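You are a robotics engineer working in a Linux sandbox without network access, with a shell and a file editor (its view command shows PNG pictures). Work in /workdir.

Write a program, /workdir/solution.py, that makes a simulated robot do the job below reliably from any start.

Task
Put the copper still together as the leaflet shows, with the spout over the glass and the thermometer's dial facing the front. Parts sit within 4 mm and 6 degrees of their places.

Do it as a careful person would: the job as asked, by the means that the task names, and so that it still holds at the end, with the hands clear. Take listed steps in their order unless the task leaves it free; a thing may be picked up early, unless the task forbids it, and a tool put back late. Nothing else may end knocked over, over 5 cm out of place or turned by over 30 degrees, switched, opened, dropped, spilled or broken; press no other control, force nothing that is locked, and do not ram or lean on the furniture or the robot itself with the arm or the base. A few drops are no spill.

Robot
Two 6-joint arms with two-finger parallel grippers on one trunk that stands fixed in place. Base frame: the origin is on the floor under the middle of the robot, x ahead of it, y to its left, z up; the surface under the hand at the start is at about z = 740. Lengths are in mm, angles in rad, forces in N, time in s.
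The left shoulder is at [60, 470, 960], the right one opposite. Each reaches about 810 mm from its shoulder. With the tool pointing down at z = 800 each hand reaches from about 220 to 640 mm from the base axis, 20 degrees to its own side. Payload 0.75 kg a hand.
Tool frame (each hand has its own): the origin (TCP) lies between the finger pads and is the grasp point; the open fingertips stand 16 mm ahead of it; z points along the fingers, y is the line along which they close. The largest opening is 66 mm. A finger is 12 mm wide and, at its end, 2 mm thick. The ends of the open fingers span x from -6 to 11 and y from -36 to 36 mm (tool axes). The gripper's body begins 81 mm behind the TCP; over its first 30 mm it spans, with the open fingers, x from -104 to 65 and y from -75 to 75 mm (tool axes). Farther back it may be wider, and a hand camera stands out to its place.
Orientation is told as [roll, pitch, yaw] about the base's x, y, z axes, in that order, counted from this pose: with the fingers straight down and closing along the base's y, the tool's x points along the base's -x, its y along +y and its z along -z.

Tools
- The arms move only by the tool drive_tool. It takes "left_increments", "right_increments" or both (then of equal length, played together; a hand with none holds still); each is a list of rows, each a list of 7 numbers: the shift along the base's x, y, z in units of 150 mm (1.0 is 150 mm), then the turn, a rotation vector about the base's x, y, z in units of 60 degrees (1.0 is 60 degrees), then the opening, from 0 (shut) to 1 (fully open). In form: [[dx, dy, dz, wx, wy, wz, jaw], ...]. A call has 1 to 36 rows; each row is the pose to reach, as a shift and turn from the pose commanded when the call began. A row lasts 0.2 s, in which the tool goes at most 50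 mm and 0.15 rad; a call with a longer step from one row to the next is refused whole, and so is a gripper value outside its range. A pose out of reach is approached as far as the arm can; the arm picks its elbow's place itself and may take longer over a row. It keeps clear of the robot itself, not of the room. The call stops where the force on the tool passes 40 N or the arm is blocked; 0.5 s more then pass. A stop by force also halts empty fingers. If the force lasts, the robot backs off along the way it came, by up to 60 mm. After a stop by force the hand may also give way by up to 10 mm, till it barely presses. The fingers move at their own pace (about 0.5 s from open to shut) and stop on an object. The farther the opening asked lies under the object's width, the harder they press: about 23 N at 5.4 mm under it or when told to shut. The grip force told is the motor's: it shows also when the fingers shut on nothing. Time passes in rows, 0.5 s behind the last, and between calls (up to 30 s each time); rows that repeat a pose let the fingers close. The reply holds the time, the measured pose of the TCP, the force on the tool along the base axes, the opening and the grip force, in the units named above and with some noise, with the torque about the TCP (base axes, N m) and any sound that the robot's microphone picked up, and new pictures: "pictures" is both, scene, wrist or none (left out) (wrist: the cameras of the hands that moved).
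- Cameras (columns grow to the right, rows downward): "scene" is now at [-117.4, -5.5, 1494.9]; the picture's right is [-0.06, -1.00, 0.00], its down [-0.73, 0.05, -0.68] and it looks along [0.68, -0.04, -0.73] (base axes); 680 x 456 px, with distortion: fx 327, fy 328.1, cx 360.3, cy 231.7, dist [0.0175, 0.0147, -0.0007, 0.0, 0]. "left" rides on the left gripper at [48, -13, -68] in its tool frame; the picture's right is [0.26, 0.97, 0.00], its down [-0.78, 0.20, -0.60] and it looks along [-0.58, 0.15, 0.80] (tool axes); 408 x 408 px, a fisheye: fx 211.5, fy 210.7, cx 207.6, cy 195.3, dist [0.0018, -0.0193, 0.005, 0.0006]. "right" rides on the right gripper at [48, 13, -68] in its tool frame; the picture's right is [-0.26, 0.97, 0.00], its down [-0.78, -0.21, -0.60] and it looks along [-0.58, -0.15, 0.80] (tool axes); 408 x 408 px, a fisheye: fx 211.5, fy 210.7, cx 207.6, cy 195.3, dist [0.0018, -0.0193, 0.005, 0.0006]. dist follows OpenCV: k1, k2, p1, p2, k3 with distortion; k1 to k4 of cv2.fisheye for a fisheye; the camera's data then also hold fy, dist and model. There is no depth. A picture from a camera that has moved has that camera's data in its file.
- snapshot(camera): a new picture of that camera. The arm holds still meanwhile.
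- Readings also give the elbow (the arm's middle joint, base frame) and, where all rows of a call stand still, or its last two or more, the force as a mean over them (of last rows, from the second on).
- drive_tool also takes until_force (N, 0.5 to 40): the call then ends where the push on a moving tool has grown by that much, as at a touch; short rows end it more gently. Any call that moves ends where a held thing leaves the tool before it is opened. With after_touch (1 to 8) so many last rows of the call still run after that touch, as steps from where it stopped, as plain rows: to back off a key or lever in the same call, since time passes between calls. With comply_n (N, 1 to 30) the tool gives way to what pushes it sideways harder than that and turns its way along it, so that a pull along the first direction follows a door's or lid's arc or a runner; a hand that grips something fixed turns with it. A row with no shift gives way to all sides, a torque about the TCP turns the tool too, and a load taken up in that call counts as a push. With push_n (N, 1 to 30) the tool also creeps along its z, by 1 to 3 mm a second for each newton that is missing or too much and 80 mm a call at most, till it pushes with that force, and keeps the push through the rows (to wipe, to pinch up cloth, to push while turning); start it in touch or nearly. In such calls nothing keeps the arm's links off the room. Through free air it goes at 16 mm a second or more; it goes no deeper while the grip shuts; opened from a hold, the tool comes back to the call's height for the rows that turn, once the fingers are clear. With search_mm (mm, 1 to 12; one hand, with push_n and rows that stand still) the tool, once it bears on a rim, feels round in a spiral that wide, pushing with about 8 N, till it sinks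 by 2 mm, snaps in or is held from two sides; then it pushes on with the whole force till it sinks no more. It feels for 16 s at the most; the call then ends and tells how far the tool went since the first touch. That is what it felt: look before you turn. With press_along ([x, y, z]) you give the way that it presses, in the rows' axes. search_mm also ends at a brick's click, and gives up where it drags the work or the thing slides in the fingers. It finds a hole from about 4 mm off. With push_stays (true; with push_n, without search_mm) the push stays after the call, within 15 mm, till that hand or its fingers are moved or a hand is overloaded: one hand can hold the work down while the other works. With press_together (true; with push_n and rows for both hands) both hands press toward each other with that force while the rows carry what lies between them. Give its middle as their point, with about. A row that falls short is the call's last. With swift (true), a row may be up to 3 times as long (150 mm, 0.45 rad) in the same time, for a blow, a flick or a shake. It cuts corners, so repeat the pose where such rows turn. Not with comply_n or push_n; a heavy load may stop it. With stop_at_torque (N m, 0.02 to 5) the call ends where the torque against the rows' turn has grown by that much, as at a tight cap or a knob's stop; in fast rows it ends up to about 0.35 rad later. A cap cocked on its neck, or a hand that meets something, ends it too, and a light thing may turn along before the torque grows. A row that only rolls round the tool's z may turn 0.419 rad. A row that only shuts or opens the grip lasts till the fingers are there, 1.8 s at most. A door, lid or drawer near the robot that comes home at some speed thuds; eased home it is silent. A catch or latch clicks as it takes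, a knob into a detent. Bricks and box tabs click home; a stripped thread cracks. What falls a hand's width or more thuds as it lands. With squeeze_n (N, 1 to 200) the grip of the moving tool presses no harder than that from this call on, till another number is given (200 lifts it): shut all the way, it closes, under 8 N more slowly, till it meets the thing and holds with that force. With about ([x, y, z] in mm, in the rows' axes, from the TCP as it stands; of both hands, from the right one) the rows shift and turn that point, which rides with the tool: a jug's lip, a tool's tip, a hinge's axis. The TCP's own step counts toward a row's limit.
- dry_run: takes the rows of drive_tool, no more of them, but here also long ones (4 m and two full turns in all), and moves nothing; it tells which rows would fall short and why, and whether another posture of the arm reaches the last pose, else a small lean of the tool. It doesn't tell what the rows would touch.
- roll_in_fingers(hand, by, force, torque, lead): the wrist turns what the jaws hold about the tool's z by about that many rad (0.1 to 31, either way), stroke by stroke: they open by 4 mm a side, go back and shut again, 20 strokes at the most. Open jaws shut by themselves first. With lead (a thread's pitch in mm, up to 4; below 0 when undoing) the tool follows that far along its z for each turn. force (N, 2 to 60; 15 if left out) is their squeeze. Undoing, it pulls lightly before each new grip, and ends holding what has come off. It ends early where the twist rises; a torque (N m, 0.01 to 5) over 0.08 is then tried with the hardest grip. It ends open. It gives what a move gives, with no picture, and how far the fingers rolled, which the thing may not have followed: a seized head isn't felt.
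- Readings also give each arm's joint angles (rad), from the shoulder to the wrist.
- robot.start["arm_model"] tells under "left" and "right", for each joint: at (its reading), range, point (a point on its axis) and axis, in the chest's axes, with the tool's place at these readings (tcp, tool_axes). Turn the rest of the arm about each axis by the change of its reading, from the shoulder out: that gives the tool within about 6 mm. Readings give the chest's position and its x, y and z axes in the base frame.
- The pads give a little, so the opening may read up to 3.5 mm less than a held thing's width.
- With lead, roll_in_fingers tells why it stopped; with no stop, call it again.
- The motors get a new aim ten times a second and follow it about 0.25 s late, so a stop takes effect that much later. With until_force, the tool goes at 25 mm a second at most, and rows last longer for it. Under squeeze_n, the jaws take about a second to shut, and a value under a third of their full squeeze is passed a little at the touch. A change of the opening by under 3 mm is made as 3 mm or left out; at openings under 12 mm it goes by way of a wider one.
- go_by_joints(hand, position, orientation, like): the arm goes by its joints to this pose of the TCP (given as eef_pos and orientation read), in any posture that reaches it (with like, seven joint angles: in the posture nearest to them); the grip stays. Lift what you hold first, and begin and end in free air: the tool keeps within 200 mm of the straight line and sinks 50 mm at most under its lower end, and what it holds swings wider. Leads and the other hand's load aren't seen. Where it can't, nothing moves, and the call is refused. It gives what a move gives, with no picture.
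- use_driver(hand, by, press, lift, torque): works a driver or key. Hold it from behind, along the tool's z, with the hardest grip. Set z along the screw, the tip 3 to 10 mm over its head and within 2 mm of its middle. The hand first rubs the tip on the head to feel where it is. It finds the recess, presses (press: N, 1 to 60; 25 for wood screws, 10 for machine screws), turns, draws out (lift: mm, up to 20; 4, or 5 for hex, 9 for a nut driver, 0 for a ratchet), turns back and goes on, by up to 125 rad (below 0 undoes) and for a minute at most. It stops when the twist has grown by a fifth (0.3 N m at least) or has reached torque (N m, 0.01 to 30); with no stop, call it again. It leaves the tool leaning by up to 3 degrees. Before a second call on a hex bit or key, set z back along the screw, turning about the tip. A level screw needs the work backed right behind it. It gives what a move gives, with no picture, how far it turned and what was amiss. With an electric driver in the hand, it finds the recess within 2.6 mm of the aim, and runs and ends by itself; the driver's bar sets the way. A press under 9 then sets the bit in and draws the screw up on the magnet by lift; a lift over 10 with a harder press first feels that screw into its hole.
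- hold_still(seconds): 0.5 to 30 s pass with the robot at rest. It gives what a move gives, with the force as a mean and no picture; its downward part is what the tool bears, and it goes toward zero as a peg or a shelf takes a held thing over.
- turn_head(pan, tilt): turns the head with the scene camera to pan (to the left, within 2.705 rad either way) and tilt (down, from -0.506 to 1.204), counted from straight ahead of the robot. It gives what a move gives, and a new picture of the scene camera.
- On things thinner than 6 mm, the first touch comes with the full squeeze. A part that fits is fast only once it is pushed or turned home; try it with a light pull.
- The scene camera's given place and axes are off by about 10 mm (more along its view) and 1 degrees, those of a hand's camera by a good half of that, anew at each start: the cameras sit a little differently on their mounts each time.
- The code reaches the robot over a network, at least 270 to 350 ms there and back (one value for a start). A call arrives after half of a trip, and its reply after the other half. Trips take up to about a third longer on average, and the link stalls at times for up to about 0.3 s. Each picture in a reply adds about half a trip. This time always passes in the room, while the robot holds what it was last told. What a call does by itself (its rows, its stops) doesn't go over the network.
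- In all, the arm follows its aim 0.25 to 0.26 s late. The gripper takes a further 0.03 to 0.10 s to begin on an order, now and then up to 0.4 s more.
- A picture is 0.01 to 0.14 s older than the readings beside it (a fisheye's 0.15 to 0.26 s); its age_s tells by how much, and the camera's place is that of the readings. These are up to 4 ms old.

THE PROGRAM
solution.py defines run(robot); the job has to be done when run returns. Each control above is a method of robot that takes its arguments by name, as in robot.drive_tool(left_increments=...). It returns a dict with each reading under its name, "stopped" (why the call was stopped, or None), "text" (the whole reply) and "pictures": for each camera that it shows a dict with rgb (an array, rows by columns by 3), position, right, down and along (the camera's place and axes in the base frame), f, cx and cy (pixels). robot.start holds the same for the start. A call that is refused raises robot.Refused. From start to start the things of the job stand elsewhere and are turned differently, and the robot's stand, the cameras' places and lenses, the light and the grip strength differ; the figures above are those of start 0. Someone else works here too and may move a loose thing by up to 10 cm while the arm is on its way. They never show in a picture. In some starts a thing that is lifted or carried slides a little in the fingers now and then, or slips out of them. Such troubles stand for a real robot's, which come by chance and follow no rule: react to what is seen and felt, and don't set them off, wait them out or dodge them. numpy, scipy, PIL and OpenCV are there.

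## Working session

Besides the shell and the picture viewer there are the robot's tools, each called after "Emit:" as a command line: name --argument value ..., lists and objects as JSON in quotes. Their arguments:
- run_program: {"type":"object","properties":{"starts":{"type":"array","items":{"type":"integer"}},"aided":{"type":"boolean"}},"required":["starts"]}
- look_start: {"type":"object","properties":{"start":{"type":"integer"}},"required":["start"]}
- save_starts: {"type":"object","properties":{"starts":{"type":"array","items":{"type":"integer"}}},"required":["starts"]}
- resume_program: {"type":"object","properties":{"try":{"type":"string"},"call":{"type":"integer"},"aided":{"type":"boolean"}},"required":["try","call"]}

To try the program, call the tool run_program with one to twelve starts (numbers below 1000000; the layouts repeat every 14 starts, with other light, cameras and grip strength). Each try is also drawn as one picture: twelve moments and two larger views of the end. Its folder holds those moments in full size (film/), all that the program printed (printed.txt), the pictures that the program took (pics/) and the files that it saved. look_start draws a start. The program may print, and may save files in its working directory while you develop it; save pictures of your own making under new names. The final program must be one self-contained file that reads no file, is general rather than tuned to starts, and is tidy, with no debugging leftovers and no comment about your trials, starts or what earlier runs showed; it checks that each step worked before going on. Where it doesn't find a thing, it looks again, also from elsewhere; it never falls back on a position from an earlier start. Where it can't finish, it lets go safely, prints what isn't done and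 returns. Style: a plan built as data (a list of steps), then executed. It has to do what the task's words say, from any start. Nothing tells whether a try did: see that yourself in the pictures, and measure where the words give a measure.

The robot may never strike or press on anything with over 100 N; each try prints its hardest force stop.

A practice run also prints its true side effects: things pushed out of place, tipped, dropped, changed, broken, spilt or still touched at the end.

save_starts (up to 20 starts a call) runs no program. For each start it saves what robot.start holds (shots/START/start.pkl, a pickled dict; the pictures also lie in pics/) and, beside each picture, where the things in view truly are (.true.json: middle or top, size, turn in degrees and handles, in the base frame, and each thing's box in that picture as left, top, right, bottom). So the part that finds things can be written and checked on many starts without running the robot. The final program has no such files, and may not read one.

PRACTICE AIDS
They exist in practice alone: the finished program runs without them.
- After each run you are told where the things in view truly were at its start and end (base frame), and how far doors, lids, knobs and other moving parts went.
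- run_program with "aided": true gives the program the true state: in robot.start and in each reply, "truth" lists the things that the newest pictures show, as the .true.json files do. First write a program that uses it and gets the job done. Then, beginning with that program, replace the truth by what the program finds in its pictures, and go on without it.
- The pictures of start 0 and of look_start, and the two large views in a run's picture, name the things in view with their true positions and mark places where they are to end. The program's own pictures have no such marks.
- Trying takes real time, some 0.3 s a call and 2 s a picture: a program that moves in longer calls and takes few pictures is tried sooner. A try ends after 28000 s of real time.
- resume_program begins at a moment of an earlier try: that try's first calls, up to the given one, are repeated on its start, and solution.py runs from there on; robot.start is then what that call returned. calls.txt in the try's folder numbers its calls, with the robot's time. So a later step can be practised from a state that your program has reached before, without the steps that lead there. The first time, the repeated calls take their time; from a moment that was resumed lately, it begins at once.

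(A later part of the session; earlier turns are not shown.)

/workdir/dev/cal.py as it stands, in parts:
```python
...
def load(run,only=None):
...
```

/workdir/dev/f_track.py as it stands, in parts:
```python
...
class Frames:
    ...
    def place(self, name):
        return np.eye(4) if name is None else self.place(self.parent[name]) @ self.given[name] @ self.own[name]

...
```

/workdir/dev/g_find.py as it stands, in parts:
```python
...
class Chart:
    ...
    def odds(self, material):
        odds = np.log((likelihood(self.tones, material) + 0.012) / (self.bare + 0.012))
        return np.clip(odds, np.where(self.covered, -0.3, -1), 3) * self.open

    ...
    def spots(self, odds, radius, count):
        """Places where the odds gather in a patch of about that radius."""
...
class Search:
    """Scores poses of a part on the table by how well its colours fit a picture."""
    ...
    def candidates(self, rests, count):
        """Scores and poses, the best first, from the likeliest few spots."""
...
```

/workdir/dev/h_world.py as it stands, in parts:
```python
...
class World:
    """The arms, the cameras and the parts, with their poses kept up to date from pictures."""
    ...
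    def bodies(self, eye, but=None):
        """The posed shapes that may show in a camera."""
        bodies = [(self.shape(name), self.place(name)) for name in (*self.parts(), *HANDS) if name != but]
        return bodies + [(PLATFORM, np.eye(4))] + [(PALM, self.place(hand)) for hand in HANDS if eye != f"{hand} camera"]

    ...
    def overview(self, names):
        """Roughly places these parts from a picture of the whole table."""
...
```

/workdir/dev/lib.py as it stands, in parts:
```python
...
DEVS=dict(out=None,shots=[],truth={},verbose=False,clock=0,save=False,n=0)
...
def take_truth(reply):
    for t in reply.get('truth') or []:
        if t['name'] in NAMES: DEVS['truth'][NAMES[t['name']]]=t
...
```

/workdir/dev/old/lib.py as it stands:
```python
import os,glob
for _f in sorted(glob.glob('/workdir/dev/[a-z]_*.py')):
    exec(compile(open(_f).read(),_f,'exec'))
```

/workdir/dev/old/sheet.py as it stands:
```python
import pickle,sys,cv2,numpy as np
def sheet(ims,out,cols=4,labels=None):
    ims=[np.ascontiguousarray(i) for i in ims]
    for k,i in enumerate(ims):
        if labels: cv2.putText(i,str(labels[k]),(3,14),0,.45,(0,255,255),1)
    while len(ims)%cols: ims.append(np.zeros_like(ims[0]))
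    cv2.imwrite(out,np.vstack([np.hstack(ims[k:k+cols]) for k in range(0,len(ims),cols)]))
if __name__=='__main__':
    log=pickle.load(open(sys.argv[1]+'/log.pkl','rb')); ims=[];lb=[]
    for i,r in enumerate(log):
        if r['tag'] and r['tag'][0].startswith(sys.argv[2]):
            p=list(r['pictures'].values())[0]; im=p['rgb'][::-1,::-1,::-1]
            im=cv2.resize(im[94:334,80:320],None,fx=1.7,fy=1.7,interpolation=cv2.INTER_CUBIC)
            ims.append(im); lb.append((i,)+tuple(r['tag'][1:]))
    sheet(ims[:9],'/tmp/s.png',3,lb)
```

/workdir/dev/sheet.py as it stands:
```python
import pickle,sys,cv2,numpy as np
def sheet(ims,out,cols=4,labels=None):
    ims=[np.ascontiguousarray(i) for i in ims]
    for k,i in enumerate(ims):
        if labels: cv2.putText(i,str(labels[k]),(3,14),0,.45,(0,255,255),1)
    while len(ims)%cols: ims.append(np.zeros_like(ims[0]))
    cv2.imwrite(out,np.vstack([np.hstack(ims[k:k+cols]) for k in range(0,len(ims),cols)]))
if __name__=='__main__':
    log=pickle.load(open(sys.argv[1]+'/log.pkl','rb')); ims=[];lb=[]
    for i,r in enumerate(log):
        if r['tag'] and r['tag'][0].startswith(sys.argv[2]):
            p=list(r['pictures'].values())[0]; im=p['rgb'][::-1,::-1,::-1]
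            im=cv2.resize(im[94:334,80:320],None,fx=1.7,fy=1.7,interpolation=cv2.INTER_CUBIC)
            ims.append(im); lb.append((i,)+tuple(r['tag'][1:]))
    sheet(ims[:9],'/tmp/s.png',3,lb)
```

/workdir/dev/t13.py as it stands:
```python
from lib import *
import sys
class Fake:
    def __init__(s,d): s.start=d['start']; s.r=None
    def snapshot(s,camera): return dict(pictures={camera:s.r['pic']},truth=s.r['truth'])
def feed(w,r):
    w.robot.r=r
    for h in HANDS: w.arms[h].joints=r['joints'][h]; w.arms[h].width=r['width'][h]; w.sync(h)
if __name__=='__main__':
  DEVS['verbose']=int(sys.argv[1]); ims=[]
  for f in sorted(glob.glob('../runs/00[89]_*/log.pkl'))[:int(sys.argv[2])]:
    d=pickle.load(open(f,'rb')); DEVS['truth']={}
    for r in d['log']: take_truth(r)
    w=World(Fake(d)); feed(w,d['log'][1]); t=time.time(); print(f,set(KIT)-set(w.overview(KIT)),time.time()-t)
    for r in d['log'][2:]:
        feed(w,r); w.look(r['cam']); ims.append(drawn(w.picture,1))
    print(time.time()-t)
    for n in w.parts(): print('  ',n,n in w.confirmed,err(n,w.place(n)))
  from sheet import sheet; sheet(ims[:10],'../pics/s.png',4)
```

```bash
cd /workdir/dev; cat > t14.py <<'E'
from t13 import *
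from sheet import sheet
ims=[]
for f in sorted(glob.glob('../runs/00[89]_*/log.pkl'))[1:]:
    d=pickle.load(open(f,'rb')); DEVS['truth']={}
    for r in d['log']: take_truth(r)
    w=World(Fake(d)); feed(w,d['log'][1]); w.overview(list(KIT)[:6]); pic=w.snapshot('scene')
    for n in ('trivet','thermometer'):
        if n=='thermometer': w.overview(list(KIT)[6:10])
        S=Search(pic,w.place(pic.eye),w.bodies(pic.eye),w.table,KIT[n],w.table,769)
        o=S.odds[np.unique(KIT[n].paint)].max(0); im=cv2.applyColorMap(((o+3)*42).astype(np.uint8),cv2.COLORMAP_JET)
        for k,s in enumerate(S.chart.spots(o,S.radius,4)):
            c=((s-S.chart.corner)/S.chart.cell).astype(int); cv2.circle(im,(int(c[1]),int(c[0])),14+4*k,(255,255,255),1)
        ims.append(cv2.resize(im[::-1,::-1],(640,360),interpolation=cv2.INTER_AREA))
        print(n,DEVS['truth'][n]['centre'],[(round(s),p[:2,3].round().tolist()) for s,p in S.candidates(KIT[n].rests,4)[:5]])
sheet(ims,'../pics/s.png',2)
E
python t14.py
```

```text
trivet [751.0, 337.0, 769.0] [(0, [83.0, 186.0]), (0, [83.0, 186.0]), (-128, [905.0, 347.0]), (-150, [906.0, 381.0]), (-1624, [772.0, 324.0])]
thermometer [610.0, -367.0, 778.0] [(2977, [666.0, -404.0]), (2972, [665.0, -405.0]), (2958, [652.0, -399.0]), (2945, [652.0, -397.0]), (2919, [636.0, -390.0])]
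trivet [526.0, 309.0, 769.0] [(-973, [276.0, 305.0]), (-1266, [273.0, 306.0]), (-1563, [412.0, -337.0]), (-1573, [412.0, -336.0]), (-1719, [516.0, 323.0])]
thermometer [706.0, -367.0, 766.0] [(3778, [720.0, -362.0]), (3737, [739.0, -371.0]), (3735, [739.0, -371.0]), (3723, [739.0, -371.0]), (3716, [740.0, -371.0])]
trivet [581.0, 391.0, 769.0] [(3572, [154.0, 657.0]), (3500, [605.0, 434.0]), (3000, [607.0, 430.0]), (2743, [149.0, 663.0]), (1406, [615.0, 430.0])]
thermometer [597.0, -479.0, 753.0] [(2166, [206.0, 711.0]), (2158, [196.0, 684.0]), (2121, [196.0, 684.0]), (2120, [203.0, 701.0]), (2100, [210.0, 702.0])]
trivet [656.0, 232.0, 769.0] [(842, [538.0, -347.0]), (713, [582.0, -368.0]), (627, [151.0, -705.0]), (626, [140.0, -696.0]), (174, [644.0, 229.0])]
thermometer [610.0, -480.0, 746.0] [(2767, [603.0, -483.0]), (2758, [616.0, -490.0]), (2758, [616.0, -490.0]), (2707, [602.0, -482.0]), (2702, [586.0, -471.0])]
```

View /workdir/pics/s.png

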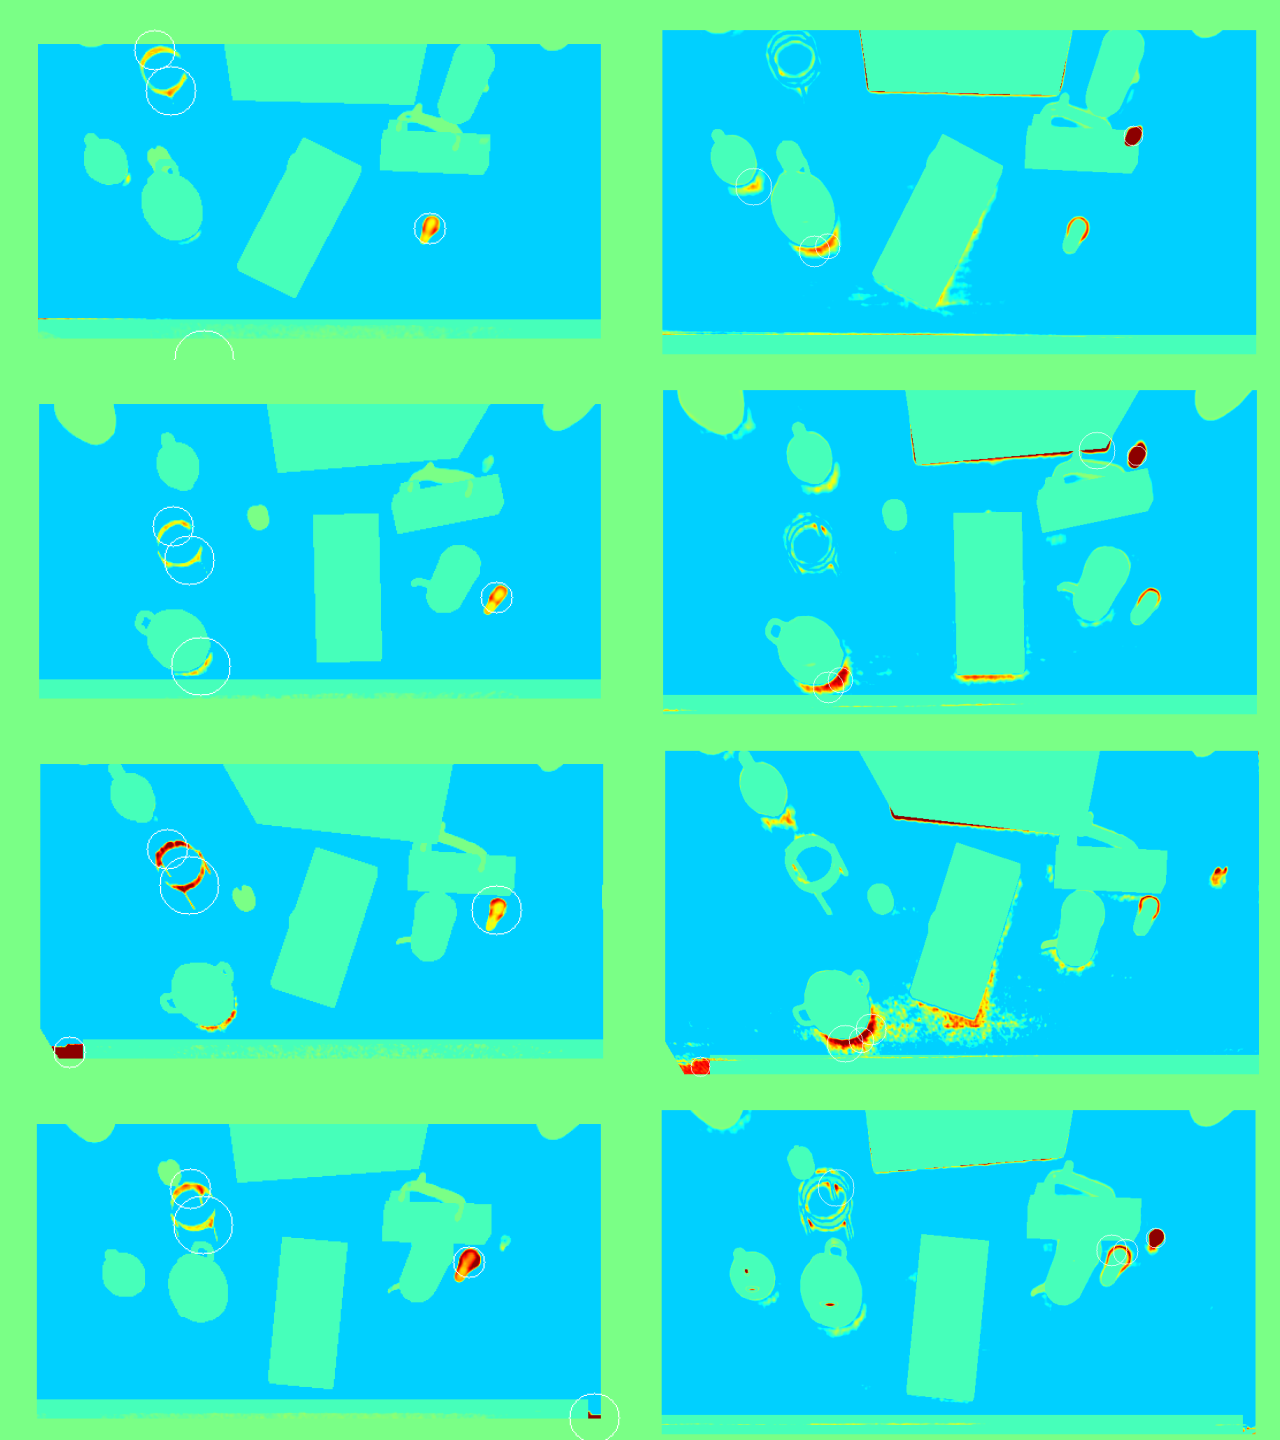

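```bash
cd /workdir; ls; wc -l dev/*.py
```

```text
dev
pics
runs
shots
solution.py
start0
   122 dev/a_geo.py
   231 dev/b_mesh.py
   126 dev/c_pic.py
   133 dev/cal.py
   195 dev/d_parts.py
   124 dev/e_arm.py
   128 dev/f_track.py
   129 dev/g_find.py
   244 dev/h_world.py
   178 dev/i_plan.py
   204 dev/j_act.py
    77 dev/k_run.py
    31 dev/kin.py
    76 dev/lib.py
    81 dev/par.py
    15 dev/sheet.py
     9 dev/sheet2.py
     9 dev/t1.py
    12 dev/t10.py
    11 dev/t11.py
    29 dev/t12.py
    19 dev/t13.py
    16 dev/t14.py
    11 dev/t15.py
    33 dev/t16.py
    22 dev/t17.py
    11 dev/t2.py
    15 dev/t3.py
    30 dev/t4.py
    19 dev/t5.py
     9 dev/t6.py
    22 dev/t7.py
    25 dev/t8.py
     3 dev/t9.py
    17 dev/unfish.py
    13 dev/x1.py
    84 dev/xl.py
    36 dev/xlib.py
  2549 total
```

```bash
cd /workdir/dev; cat a_geo.py b_mesh.py c_pic.py
```

```text
import functools
import itertools

import cv2
import numpy as np
from scipy.interpolate import CubicSpline
from scipy.ndimage import distance_transform_edt
from scipy.spatial import ConvexHull
from scipy.spatial.transform import Rotation

DEG = np.pi / 180
UP = np.array([0.0, 0.0, 1.0])
TABLE_Z = 740.0
HANDS = ("left", "right")


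# ---------------------------------------------------------------- rigid motions


def unit(v):
    v = np.asarray(v, float)
    return v / (np.linalg.norm(v, axis=-1, keepdims=True) + 1e-12)


def around(angle, radius=1.0, z=0.0):
    return np.array([radius * np.cos(angle), radius * np.sin(angle), z])


def rot_x(a):
    c, s = np.cos(a), np.sin(a)
    return np.array([[1, 0, 0], [0, c, -s], [0, s, c]])


def rot_y(a):
    c, s = np.cos(a), np.sin(a)
    return np.array([[c, 0, s], [0, 1, 0], [-s, 0, c]])


def rot_z(a):
    c, s = np.cos(a), np.sin(a)
    return np.array([[c, -s, 0], [s, c, 0], [0, 0, 1]])


def rot_exp(w):
    return cv2.Rodrigues(np.array(w, float))[0]


def rot_log(rot):
    return Rotation.from_matrix(rot).as_rotvec()


def pose(pos=(0, 0, 0), rot=np.eye(3)):
    t = np.eye(4)
    t[:3, :3], t[:3, 3] = rot, pos
    return t


def inverse(t):
    return pose(-t[:3, 3] @ t[:3, :3], t[:3, :3].T)


def carry(t, points):
    return np.asarray(points, float) @ t[:3, :3].T + t[:3, 3]


def twist(d):
    return pose(d[:3], rot_exp(d[3:]))


def untwist(t):
    return np.r_[t[:3, 3], rot_log(t[:3, :3])]


def shifted(t, by):
    return pose(by) @ t


def swivelled(t, angle):
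    return pose(t[:3, 3], rot_z(angle) @ t[:3, :3])


def heading(t):
    return np.arctan2(t[1, 0], t[0, 0])


def wrap(a, period=2 * np.pi):
    return (a + period / 2) % period - period / 2


def gap(a, b):
    """Distance and angle between two poses."""
    cos = (np.sum(a[:3, :3] * b[:3, :3]) - 1) / 2
    return np.linalg.norm(a[:3, 3] - b[:3, 3]), np.arccos(np.clip(cos, -1, 1))


def blend(a, b, share):
    turn = rot_exp(share * rot_log(b[:3, :3] @ a[:3, :3].T))
    return pose(a[:3, 3] + share * (b[:3, 3] - a[:3, 3]), turn @ a[:3, :3])


def transfer(t):
    """Matrix that takes a small motion told in the frame `t` to the frame that holds it."""
    m = np.zeros((6, 6))
    m[:3, :3] = m[3:, 3:] = t[:3, :3]
    m[:3, 3:] = np.cross(t[:3, 3], t[:3, :3].T).T
    return m


def variance(shift, turn):
    """Covariance of a small motion from its spreads (mm, degrees), one or three of each."""
    return np.diag(np.r_[np.ones(3) * shift, np.ones(3) * turn * DEG] ** 2)


def thin_out(points, step):
    """Indices of the first point in each cube of that size."""
    cells = np.floor(points / step).astype(np.int64) @ [1, 1 << 20, 1 << 40]
    return np.sort(np.unique(cells, return_index=True)[1])


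def carry_all(poses, points):
    """The points as each of many poses carries them."""
    return points @ poses[:, :3, :3].transpose(0, 2, 1) + poses[:, None, :3, 3]

# ---------------------------------------------------------------- surface models

# How each material's tone (brightness and two hue measures) differs from the table's, and its spread.
LOOKS = {
    "table": ((0.0, 0.0, 0.0), (0.16, 0.025, 0.03)),
    "shadow": ((-0.4, 0.02, 0.02), (0.25, 0.035, 0.04)),
    "copper": ((-0.25, 0.45, 0.39), (0.33, 0.11, 0.12)),
    "hollow": ((-1.2, 0.78, 0.23), (0.45, 0.25, 0.2)),
    "brass": ((-0.25, 0.23, 0.66), (0.42, 0.12, 0.16)),
    "iron": ((-1.0, -0.04, -0.1), (0.28, 0.06, 0.07)),
    "pit": ((-1.45, 0.15, 0.1), (0.3, 0.3, 0.25)),
    "walnut": ((-0.48, 0.22, 0.13), (0.15, 0.06, 0.09)),
    "pine": ((-0.03, 0.11, 0.23), (0.16, 0.035, 0.045)),
    "steel": ((-0.1, -0.03, -0.06), (0.28, 0.05, 0.06)),
    "dial": ((0.25, -0.06, -0.08), (0.2, 0.03, 0.035)),
    "glass": ((-0.25, -0.17, -0.01), (0.14, 0.05, 0.05)),
    "cobalt": ((-0.5, -0.35, -0.25), (0.25, 0.15, 0.18)),
    "paper": ((0.42, -0.1, -0.12), (0.16, 0.04, 0.04)),
    "robot": ((-1.05, -0.04, -0.08), (0.3, 0.05, 0.06)),
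}
MATERIAL = {name: k for k, name in enumerate(LOOKS)}
FAR = 45.0


class Piece:
    """A solid: fine grid for its smooth outline, crease samples, coarse triangles for rays."""

    def __init__(self):
        self.points, self.normals = np.zeros((0, 3)), np.zeros((0, 3))
        self.links = np.zeros((0, 2), int)
        self.creases = np.zeros((0, 3, 3))  # point, tangent, outward direction
        self.faces, self.paint = np.zeros((0, 3, 3)), np.zeros(0, int)

    def add_grid(self, points, normals):
        index = len(self.points) + np.arange(points[..., 0].size).reshape(points.shape[:2])
        around = np.c_[index.ravel(), np.roll(index, 1, 1).ravel()]
        self.links = np.r_[self.links, around, np.c_[index[:-1].ravel(), index[1:].ravel()]]
        self.points = np.r_[self.points, points.reshape(-1, 3)]
        self.normals = np.r_[self.normals, normals.reshape(-1, 3)]

    def add_faces(self, faces, material):
        self.faces = np.r_[self.faces, faces]
        self.paint = np.r_[self.paint, np.full(len(faces), MATERIAL[material])]

    def add_skin(self, grid, material):
        on = np.roll(grid, -1, 1)
        for corners in ((grid[:-1], on[:-1], on[1:]), (grid[:-1], on[1:], grid[1:])):
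            self.add_faces(np.stack(corners, 2).reshape(-1, 3, 3), material)

    def add_crease(self, points, tangents, outward):
        self.creases = np.r_[self.creases, np.stack(np.broadcast_arrays(points, tangents, outward), 1)]

    def at(self, t):
        self.points, self.faces = carry(t, self.points), carry(t, self.faces)
        self.normals, self.creases = self.normals @ t[:3, :3].T, self.creases @ t[:3, :3].T
        self.creases[:, 0] += t[:3, 3]
        return self


def resample(points, step):
    """Points and unit tangents along the smooth curve through the given points."""
    points = np.array(points, float)
    along = np.r_[0, np.cumsum(np.linalg.norm(np.diff(points, axis=0), axis=1))]
    curve = CubicSpline(along, points)
    at = np.linspace(0, along[-1], int(along[-1] / step + 0.37) + 2)
    return curve(at), unit(curve(at, 1))


def revolve(profile, count):
    a = np.arange(count) * 2 * np.pi / count
    r, z = profile[:, :1], profile[:, 1:]
    return np.stack(np.broadcast_arrays(r * np.cos(a), r * np.sin(a), z), -1)


def lathe(*runs):
    """Solid turned about z. Each run is a material and (r, z) points, going on from the last run."""
    piece, last, last_normal = Piece(), [], None
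    reach = max(r for run in runs for r, _ in run[1:])
    sides = 12 if reach < 5.2 else 20 if reach < 15.2 else 32
    for material, *points in runs:
        points = last + points
        line, tangent = resample(points, 2.0)
        normal = np.c_[tangent[:, 1], -tangent[:, 0]]
        if np.ptp(line[:, 1]) > 0:
            piece.add_grid(revolve(line, 3 * sides), revolve(normal, 3 * sides))
        if last:
            count = int(3 * line[0, 0] + 12.37)
            outward = revolve(unit(normal[:1] + last_normal), count)[0]
            spokes = revolve(np.array([[1.0, 0.0]]), count)[0]
            piece.add_crease(revolve(line[:1], count)[0], np.cross(UP, spokes), outward)
        coarse = resample(points, 6.0)[0] if len(points) > 2 else np.array(points, float)
        piece.add_skin(revolve(coarse, sides), material)
        last, last_normal = points[-1:], normal[-1]
    return piece


def tube(material, radius, path, side=(0, 1, 0)):
    """Round bar along a flat curve whose plane is square to `side`."""
    piece = Piece()
    for step, count in ((1.5, 24), (5.0, 10)):
        line, tangent = resample(path, step)
        a = (np.arange(count) * 2 * np.pi / count)[:, None]
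        normal = np.cos(a) * unit(side) + np.sin(a) * np.cross(tangent, unit(side))[:, None]
        if count > 10:
            piece.add_grid(line[:, None] + radius * normal, normal)
        else:
            piece.add_skin(line[:, None] + radius * normal, material)
    return piece


def rod(material, radius, low, high):
    return lathe((material, (0, low), (radius, low)), (material, (radius, high)), (material, (0, high)))


def socket(radius, mouth, low, top):
    return lathe(("brass", (0, low), (radius, low)), ("brass", (radius, top)), ("brass", (mouth, top)),
                 ("pit", (mouth, top - 12)), ("pit", (0, top - 12)))


def rounded(corners, radius):
    """Points along a line through the corners, bent round each of them."""
    corners, share = np.array(corners, float), np.linspace(0, 1, 5)[:, None]
    path = [corners[0]]
    for a, b, c in zip(corners, corners[1:], corners[2:]):
        bend = b + radius * ((1 - share) ** 2 * unit(a - b) + share ** 2 * unit(c - b))
        path += [*np.linspace(path[-1], bend[0], 5)[1:-1], *bend]
    return path + [*np.linspace(path[-1], corners[-1], 5)[1:]]


def hoop(material, radius, thickness, centre):
    path = revolve(np.array([[radius, 0.0]]), 16)[0] + centre
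    return tube(material, thickness / 2, np.r_[path, path[:1]], UP)


def block(material, corners):
    """Convex solid with the given corners."""
    piece, hull = Piece(), ConvexHull(corners)
    faces, normals = hull.points[hull.simplices], hull.equations[:, :3]
    flipped = np.sum(np.cross(faces[:, 1] - faces[:, 0], faces[:, 2] - faces[:, 0]) * normals, 1) < 0
    piece.add_faces(np.where(flipped[:, None, None], faces[:, ::-1], faces), material)
    edges = {tuple(sorted(np.delete(hull.simplices[f], k))): normals[f] + normals[g]
             for f, others in enumerate(hull.neighbors) for k, g in enumerate(others)
             if normals[f] @ normals[g] < 0.95}
    for ends in sorted(edges):
        a, b = hull.points[list(ends)]
        share = np.linspace(0, 1, int(np.linalg.norm(b - a) / 1.5 + 3.37))[1:-1, None]
        piece.add_crease(a + share * (b - a), unit(b - a), unit(edges[ends]))
    return piece


def box(material, *spans):
    return block(material, list(itertools.product(*spans)))


class Shape:
    """Pieces that move together; finds their outline and what rays hit."""

    def __init__(self, *pieces):
        starts = np.cumsum([0] + [len(p.points) for p in pieces])
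        self.links = np.concatenate([p.links + s for p, s in zip(pieces, starts)])
        self.points, self.normals, self.creases, self.faces, self.paint = (
            np.concatenate([getattr(p, key) for p in pieces])
            for key in ("points", "normals", "creases", "faces", "paint"))
        corners = self.faces.reshape(-1, 3)
        self.centre = (corners.min(0) + corners.max(0)) / 2
        self.radius = np.linalg.norm(corners - self.centre, axis=1).max()

    def cloud(self, step):
        """Points spread over the surface, about `step` apart, and their materials."""
        counts = np.ceil(1.5 * np.linalg.norm(self.faces - np.roll(self.faces, 1, 1), axis=2).max(1) / step)
        points, paint = [], []
        for n in np.unique(counts).astype(int):
            weights = np.array([(i, j, n - i - j) for i in range(n + 1) for j in range(n + 1 - i)]) / n
            points.append((weights @ self.faces[counts == n]).reshape(-1, 3))
            paint.append(np.repeat(self.paint[counts == n], len(weights)))
        points, paint = np.concatenate(points), np.concatenate(paint)
        keep = thin_out(points, step)
        return points[keep], paint[keep]

    def field(self):
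        """A grid that holds the nearest point of the surface for each cell."""
        cell = np.clip(self.radius / 60, 1.5, 6.0)
        points = self.cloud(0.7 * cell)[0].astype(np.float32)
        corner = points.min(0) - FAR
        owner = np.full(np.ceil((points.max(0) + FAR - corner) / cell).astype(int) + 1, -1, np.int32)
        owner[tuple(np.round((points - corner) / cell).astype(int).T)] = np.arange(len(points))
        return corner, cell, points, owner[tuple(distance_transform_edt(owner < 0, None, False, True))]

    def distance(self, points):
        corner, cell, surface, owner = self.field
        index = np.moveaxis((points - corner) / cell + 0.5, -1, 0).astype(np.int32)
        apart = points - surface[owner.ravel()[np.ravel_multi_index(index, owner.shape, mode="clip")]]
        return np.sqrt(np.einsum("...k,...k", apart, apart))

    def outline(self, eye):
        """Points that may show as edges from `eye`, their directions across the edge, and outward."""
        facing = np.sum((eye - self.points) * self.normals, 1)
        a, b = self.links[(facing[self.links] > 0).sum(1) == 1].T
        share = (facing[a] / (facing[a] - facing[b]))[:, None]
        points = self.points[a] + share * (self.points[b] - self.points[a])
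        normals = unit(self.normals[a] + share * (self.normals[b] - self.normals[a]))
        crease, tangent, outward = self.creases.transpose(1, 0, 2)
        across = unit(np.cross(tangent, crease - eye))
        across *= np.sign(np.sum(across * outward, 1, keepdims=True) + 1e-9)
        self.trace = (a, b, share)  # DEV
        return np.r_[points, crease], np.r_[normals, across], np.r_[normals, outward]

    def cast(self, eye, rays):
        """Distance to the first hit of each unit ray from `eye`, and the material there."""
        depth, paint = np.full(len(rays), np.inf), np.zeros(len(rays), int)
        to_centre = self.centre - eye
        slack = to_centre @ to_centre - self.radius ** 2
        near = np.flatnonzero(rays @ to_centre > (np.sqrt(slack) if slack > 0 else -np.inf))
        if not len(near):
            return depth, paint
        a, b, c = (self.faces - eye).transpose(1, 0, 2)
        walls = np.stack([np.cross(b, a), np.cross(c, b), np.cross(a, c)])
        volume = np.sum(walls[0] * c, 1)
        front = np.flatnonzero(volume > 1e-6)
        sides = walls[:, front].transpose(0, 2, 1).astype(np.float32)
        for rows in np.array_split(near, len(near) // 256 + 1):
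            batch = rays[rows].astype(np.float32)
            ray, face = np.nonzero((batch @ sides[0] >= 0) & (batch @ sides[1] >= 0) & (batch @ sides[2] >= 0))
            ray, face = rows[ray], front[face]
            reach = volume[face] / (np.sum(walls[:, face].sum(0) * rays[ray], 1) + 1e-12)
            order = np.argsort(-reach)
            depth[ray[order]], paint[ray[order]] = reach[order], self.paint[face[order]]
        return depth, paint


# ---------------------------------------------------------------- pictures

TONE_SCALE = np.array([0.45, 0.09, 0.16])
TONES, TONE_SPREADS = np.array(list(LOOKS.values())).transpose(1, 0, 2) / TONE_SCALE


def tone(rgb):
    """Brightness and two hue measures, scaled by how much they tend to vary on one thing."""
    r, g, b = np.moveaxis(np.log(np.maximum(rgb, 0) + 14.0), -1, 0)
    return np.stack([(r + g) / 2, r - g, g - b], -1) / TONE_SCALE.astype(np.float32)


class Picture:
    def __init__(self, data):
        self.rgb = np.asarray(data["rgb"], np.float32)
        self.focal = np.array([data["f"], data.get("fy", data["f"])])
        self.middle = np.array([data["cx"], data["cy"]])
        self.dist, self.fisheye = np.array(data["dist"], float), data["model"] == "fisheye"
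        axes = np.c_[data["right"], data["down"], data["along"]]
        self.told = pose(data["position"], Rotation.from_matrix(axes).as_matrix())

    def project(self, points):
        """Pixels of points given in the camera's frame."""
        xy, z, k = points[..., :2], points[..., 2:], self.dist
        if self.fisheye:
            r = np.linalg.norm(xy, axis=-1, keepdims=True) + 1e-9
            a = np.arctan2(r, z)
            return self.middle + self.focal * xy / r * a * np.polyval([*k[::-1], 1], np.minimum(a * a, 2))
        xy = xy / np.maximum(z, 1.0)
        r2 = np.sum(xy * xy, -1, keepdims=True)
        skew = 2 * xy * (xy @ k[[3, 2]])[..., None] + r2 * k[[3, 2]]
        return self.middle + self.focal * (xy * np.polyval([k[4], k[1], k[0], 1], r2) + skew)

    def inside(self, pixels, margin=3):
        size = np.array(self.rgb.shape[1::-1])
        ok = np.all((pixels > margin) & (pixels < size - 1 - margin), -1)
        if self.fisheye:
            ok &= np.linalg.norm((pixels - self.middle) / self.focal, axis=-1) < 1.03 - margin / self.focal[0]
        return ok

    def sample(self, pixels, image=None):
        flat = pixels.reshape(-1, 2).astype(np.float32)
        grid = np.resize(flat, (len(flat) // 1024 + 1, 1024, 2))
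        image = self.rgb if image is None else image
        found = cv2.remap(image, grid, None, cv2.INTER_LINEAR, borderMode=cv2.BORDER_REPLICATE)
        return found.reshape(grid[..., 0].size, -1)[:len(flat)].reshape(*pixels.shape[:-1], -1)


def cast_all(bodies, eye, rays):
    """First hits among the posed shapes; the background counts as table."""
    depth, paint = np.full(len(rays), np.inf), np.zeros(len(rays), int)
    for shape, place in bodies:
        reach, hit = shape.cast(carry(inverse(place), eye), rays @ place[:3, :3])
        nearer = reach < depth
        depth[nearer], paint[nearer] = reach[nearer], hit[nearer]
    return depth, paint


class Edges:
    """The edges that one posed shape should show in a picture."""

    def __init__(self, picture, camera, shape, place, bodies, most=260):
        eye, view = camera[:3, 3], inverse(camera)
        points, across, outward = shape.outline(carry(inverse(place), eye))
        points, across, outward = carry(place, points), across @ place[:3, :3].T, outward @ place[:3, :3].T
        pixels = picture.project(carry(view, points))
        keep = np.flatnonzero(picture.inside(pixels, 5) & (points[:, 2] > TABLE_Z - 30))
        cells = np.c_[pixels[keep] / 2, across[keep] * 1.2, np.linalg.norm(points[keep] - eye, axis=1) / 6]
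        keep = keep[np.sort(np.unique(np.round(cells), axis=0, return_index=True)[1])]
        keep = keep[np.linspace(0, len(keep) - 1, min(len(keep), 3 * most)).astype(int)]
        probes = points[keep] + 0.8 * np.stack([outward[keep], -across[keep], across[keep]]) - eye
        depth, paint = (a.reshape(3, -1) for a in cast_all(bodies, eye, unit(probes.reshape(-1, 3))))
        contrast = TONES[paint[1]] - TONES[paint[2]]
        reach = np.linalg.norm(probes[0], axis=1)
        shown = (depth[0] > reach - 1.5) & (depth[2] > reach - 12) & (np.linalg.norm(contrast, axis=1) > 0.2)
        shown = np.flatnonzero(shown)
        shown = shown[np.linspace(0, len(shown) - 1, min(len(shown), most)).astype(int)]
        keep, self.contrast, self.paint = keep[shown], contrast[shown], paint[1:, shown]
        self.keep, self.trace = keep, shape.trace  # DEV
        self.points, self.pixels = points[keep], pixels[keep]
        along = picture.project(carry(view, self.points + np.cross(across[keep], unit(self.points - eye)) * 0.1))
        step = (picture.project(carry(view, self.points + across[keep] * 0.1)) - self.pixels) / 0.1
        normal = unit((along - self.pixels) @ [[0, 1], [-1, 0]])
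        scale = np.sum(normal * step, 1, keepdims=True)
        self.normal = normal * np.sign(scale)
        self.pull = across[keep] * np.abs(scale)  # pixels across the edge for each mm that it shifts

    def __len__(self):
        return len(self.points)

    def search(self, picture, reach):
        """Finds colour steps of the expected kind across each edge: offsets (px) and strengths (0 to 1)."""
        steps = np.arange(-reach - 2, reach + 2.1, 0.5)
        line = self.pixels[:, None] + steps[:, None] * self.normal[:, None]
        aside = (self.normal @ [[0, 1], [-1, 0]])[:, None]
        colour = sum(picture.sample(line + k * aside) for k in (-1, 0, 1)) / 3
        rise = colour[:, 3:-3] * 0
        for k in (1, 2):
            rise += colour[:, 3 + k:colour.shape[1] - 3 + k] - colour[:, 3 - k:-3 - k]
        slope = np.sqrt(rise.mean(-1) ** 2 + 6 * rise.var(-1))
        tones = tone(colour)
        change = tones[:, :-8] - tones[:, 8:]
        size = np.linalg.norm(self.contrast, axis=1, keepdims=True)
        match = np.einsum("nkc,nc->nk", change, self.contrast / size)
        unsigned = np.linalg.norm(change, axis=-1)
        match = np.where(size > 1, np.maximum(match, 0) ** 1.5 / np.sqrt(unsigned + 1e-6), 0.7 * unsigned)
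        strength = np.minimum(match / np.clip(0.45 * size, 0.6, 2.0), 1) ** 2
        before, here, after = slope[:, :-2], slope[:, 1:-1], slope[:, 2:]
        strength *= (here > before) & (here >= after) & picture.inside(line[:, 4:-4])
        strength *= np.minimum(here / 25, 1)
        offset = steps[4:-4] + 0.25 * (after - before) / np.maximum(2 * here - before - after, 1e-6)
        best = np.argsort(-strength, axis=1)[:, :reach // 2 + 2]
        self.offsets = np.take_along_axis(np.clip(offset, -99, 99), best, 1)
        self.strengths = np.take_along_axis(strength, best, 1)

    def support(self, shift, width, some=slice(None)):
        """How well each edge is borne out if it lies `shift` px from where it was expected."""
        return np.max(self.strengths[some] * np.exp(-0.5 * ((self.offsets[some] - shift[..., None]) / width) ** 2), -1)

    def pair(self, shift, width):
        """The offset that each edge most likely has, and the trust in it."""
        odds = self.strengths * np.exp(-0.5 * ((self.offsets - shift[:, None]) / width) ** 2)
        total = odds.sum(1)
        return np.sum(odds * self.offsets, 1) / (total + 1e-12), total / (total + 0.2)
```

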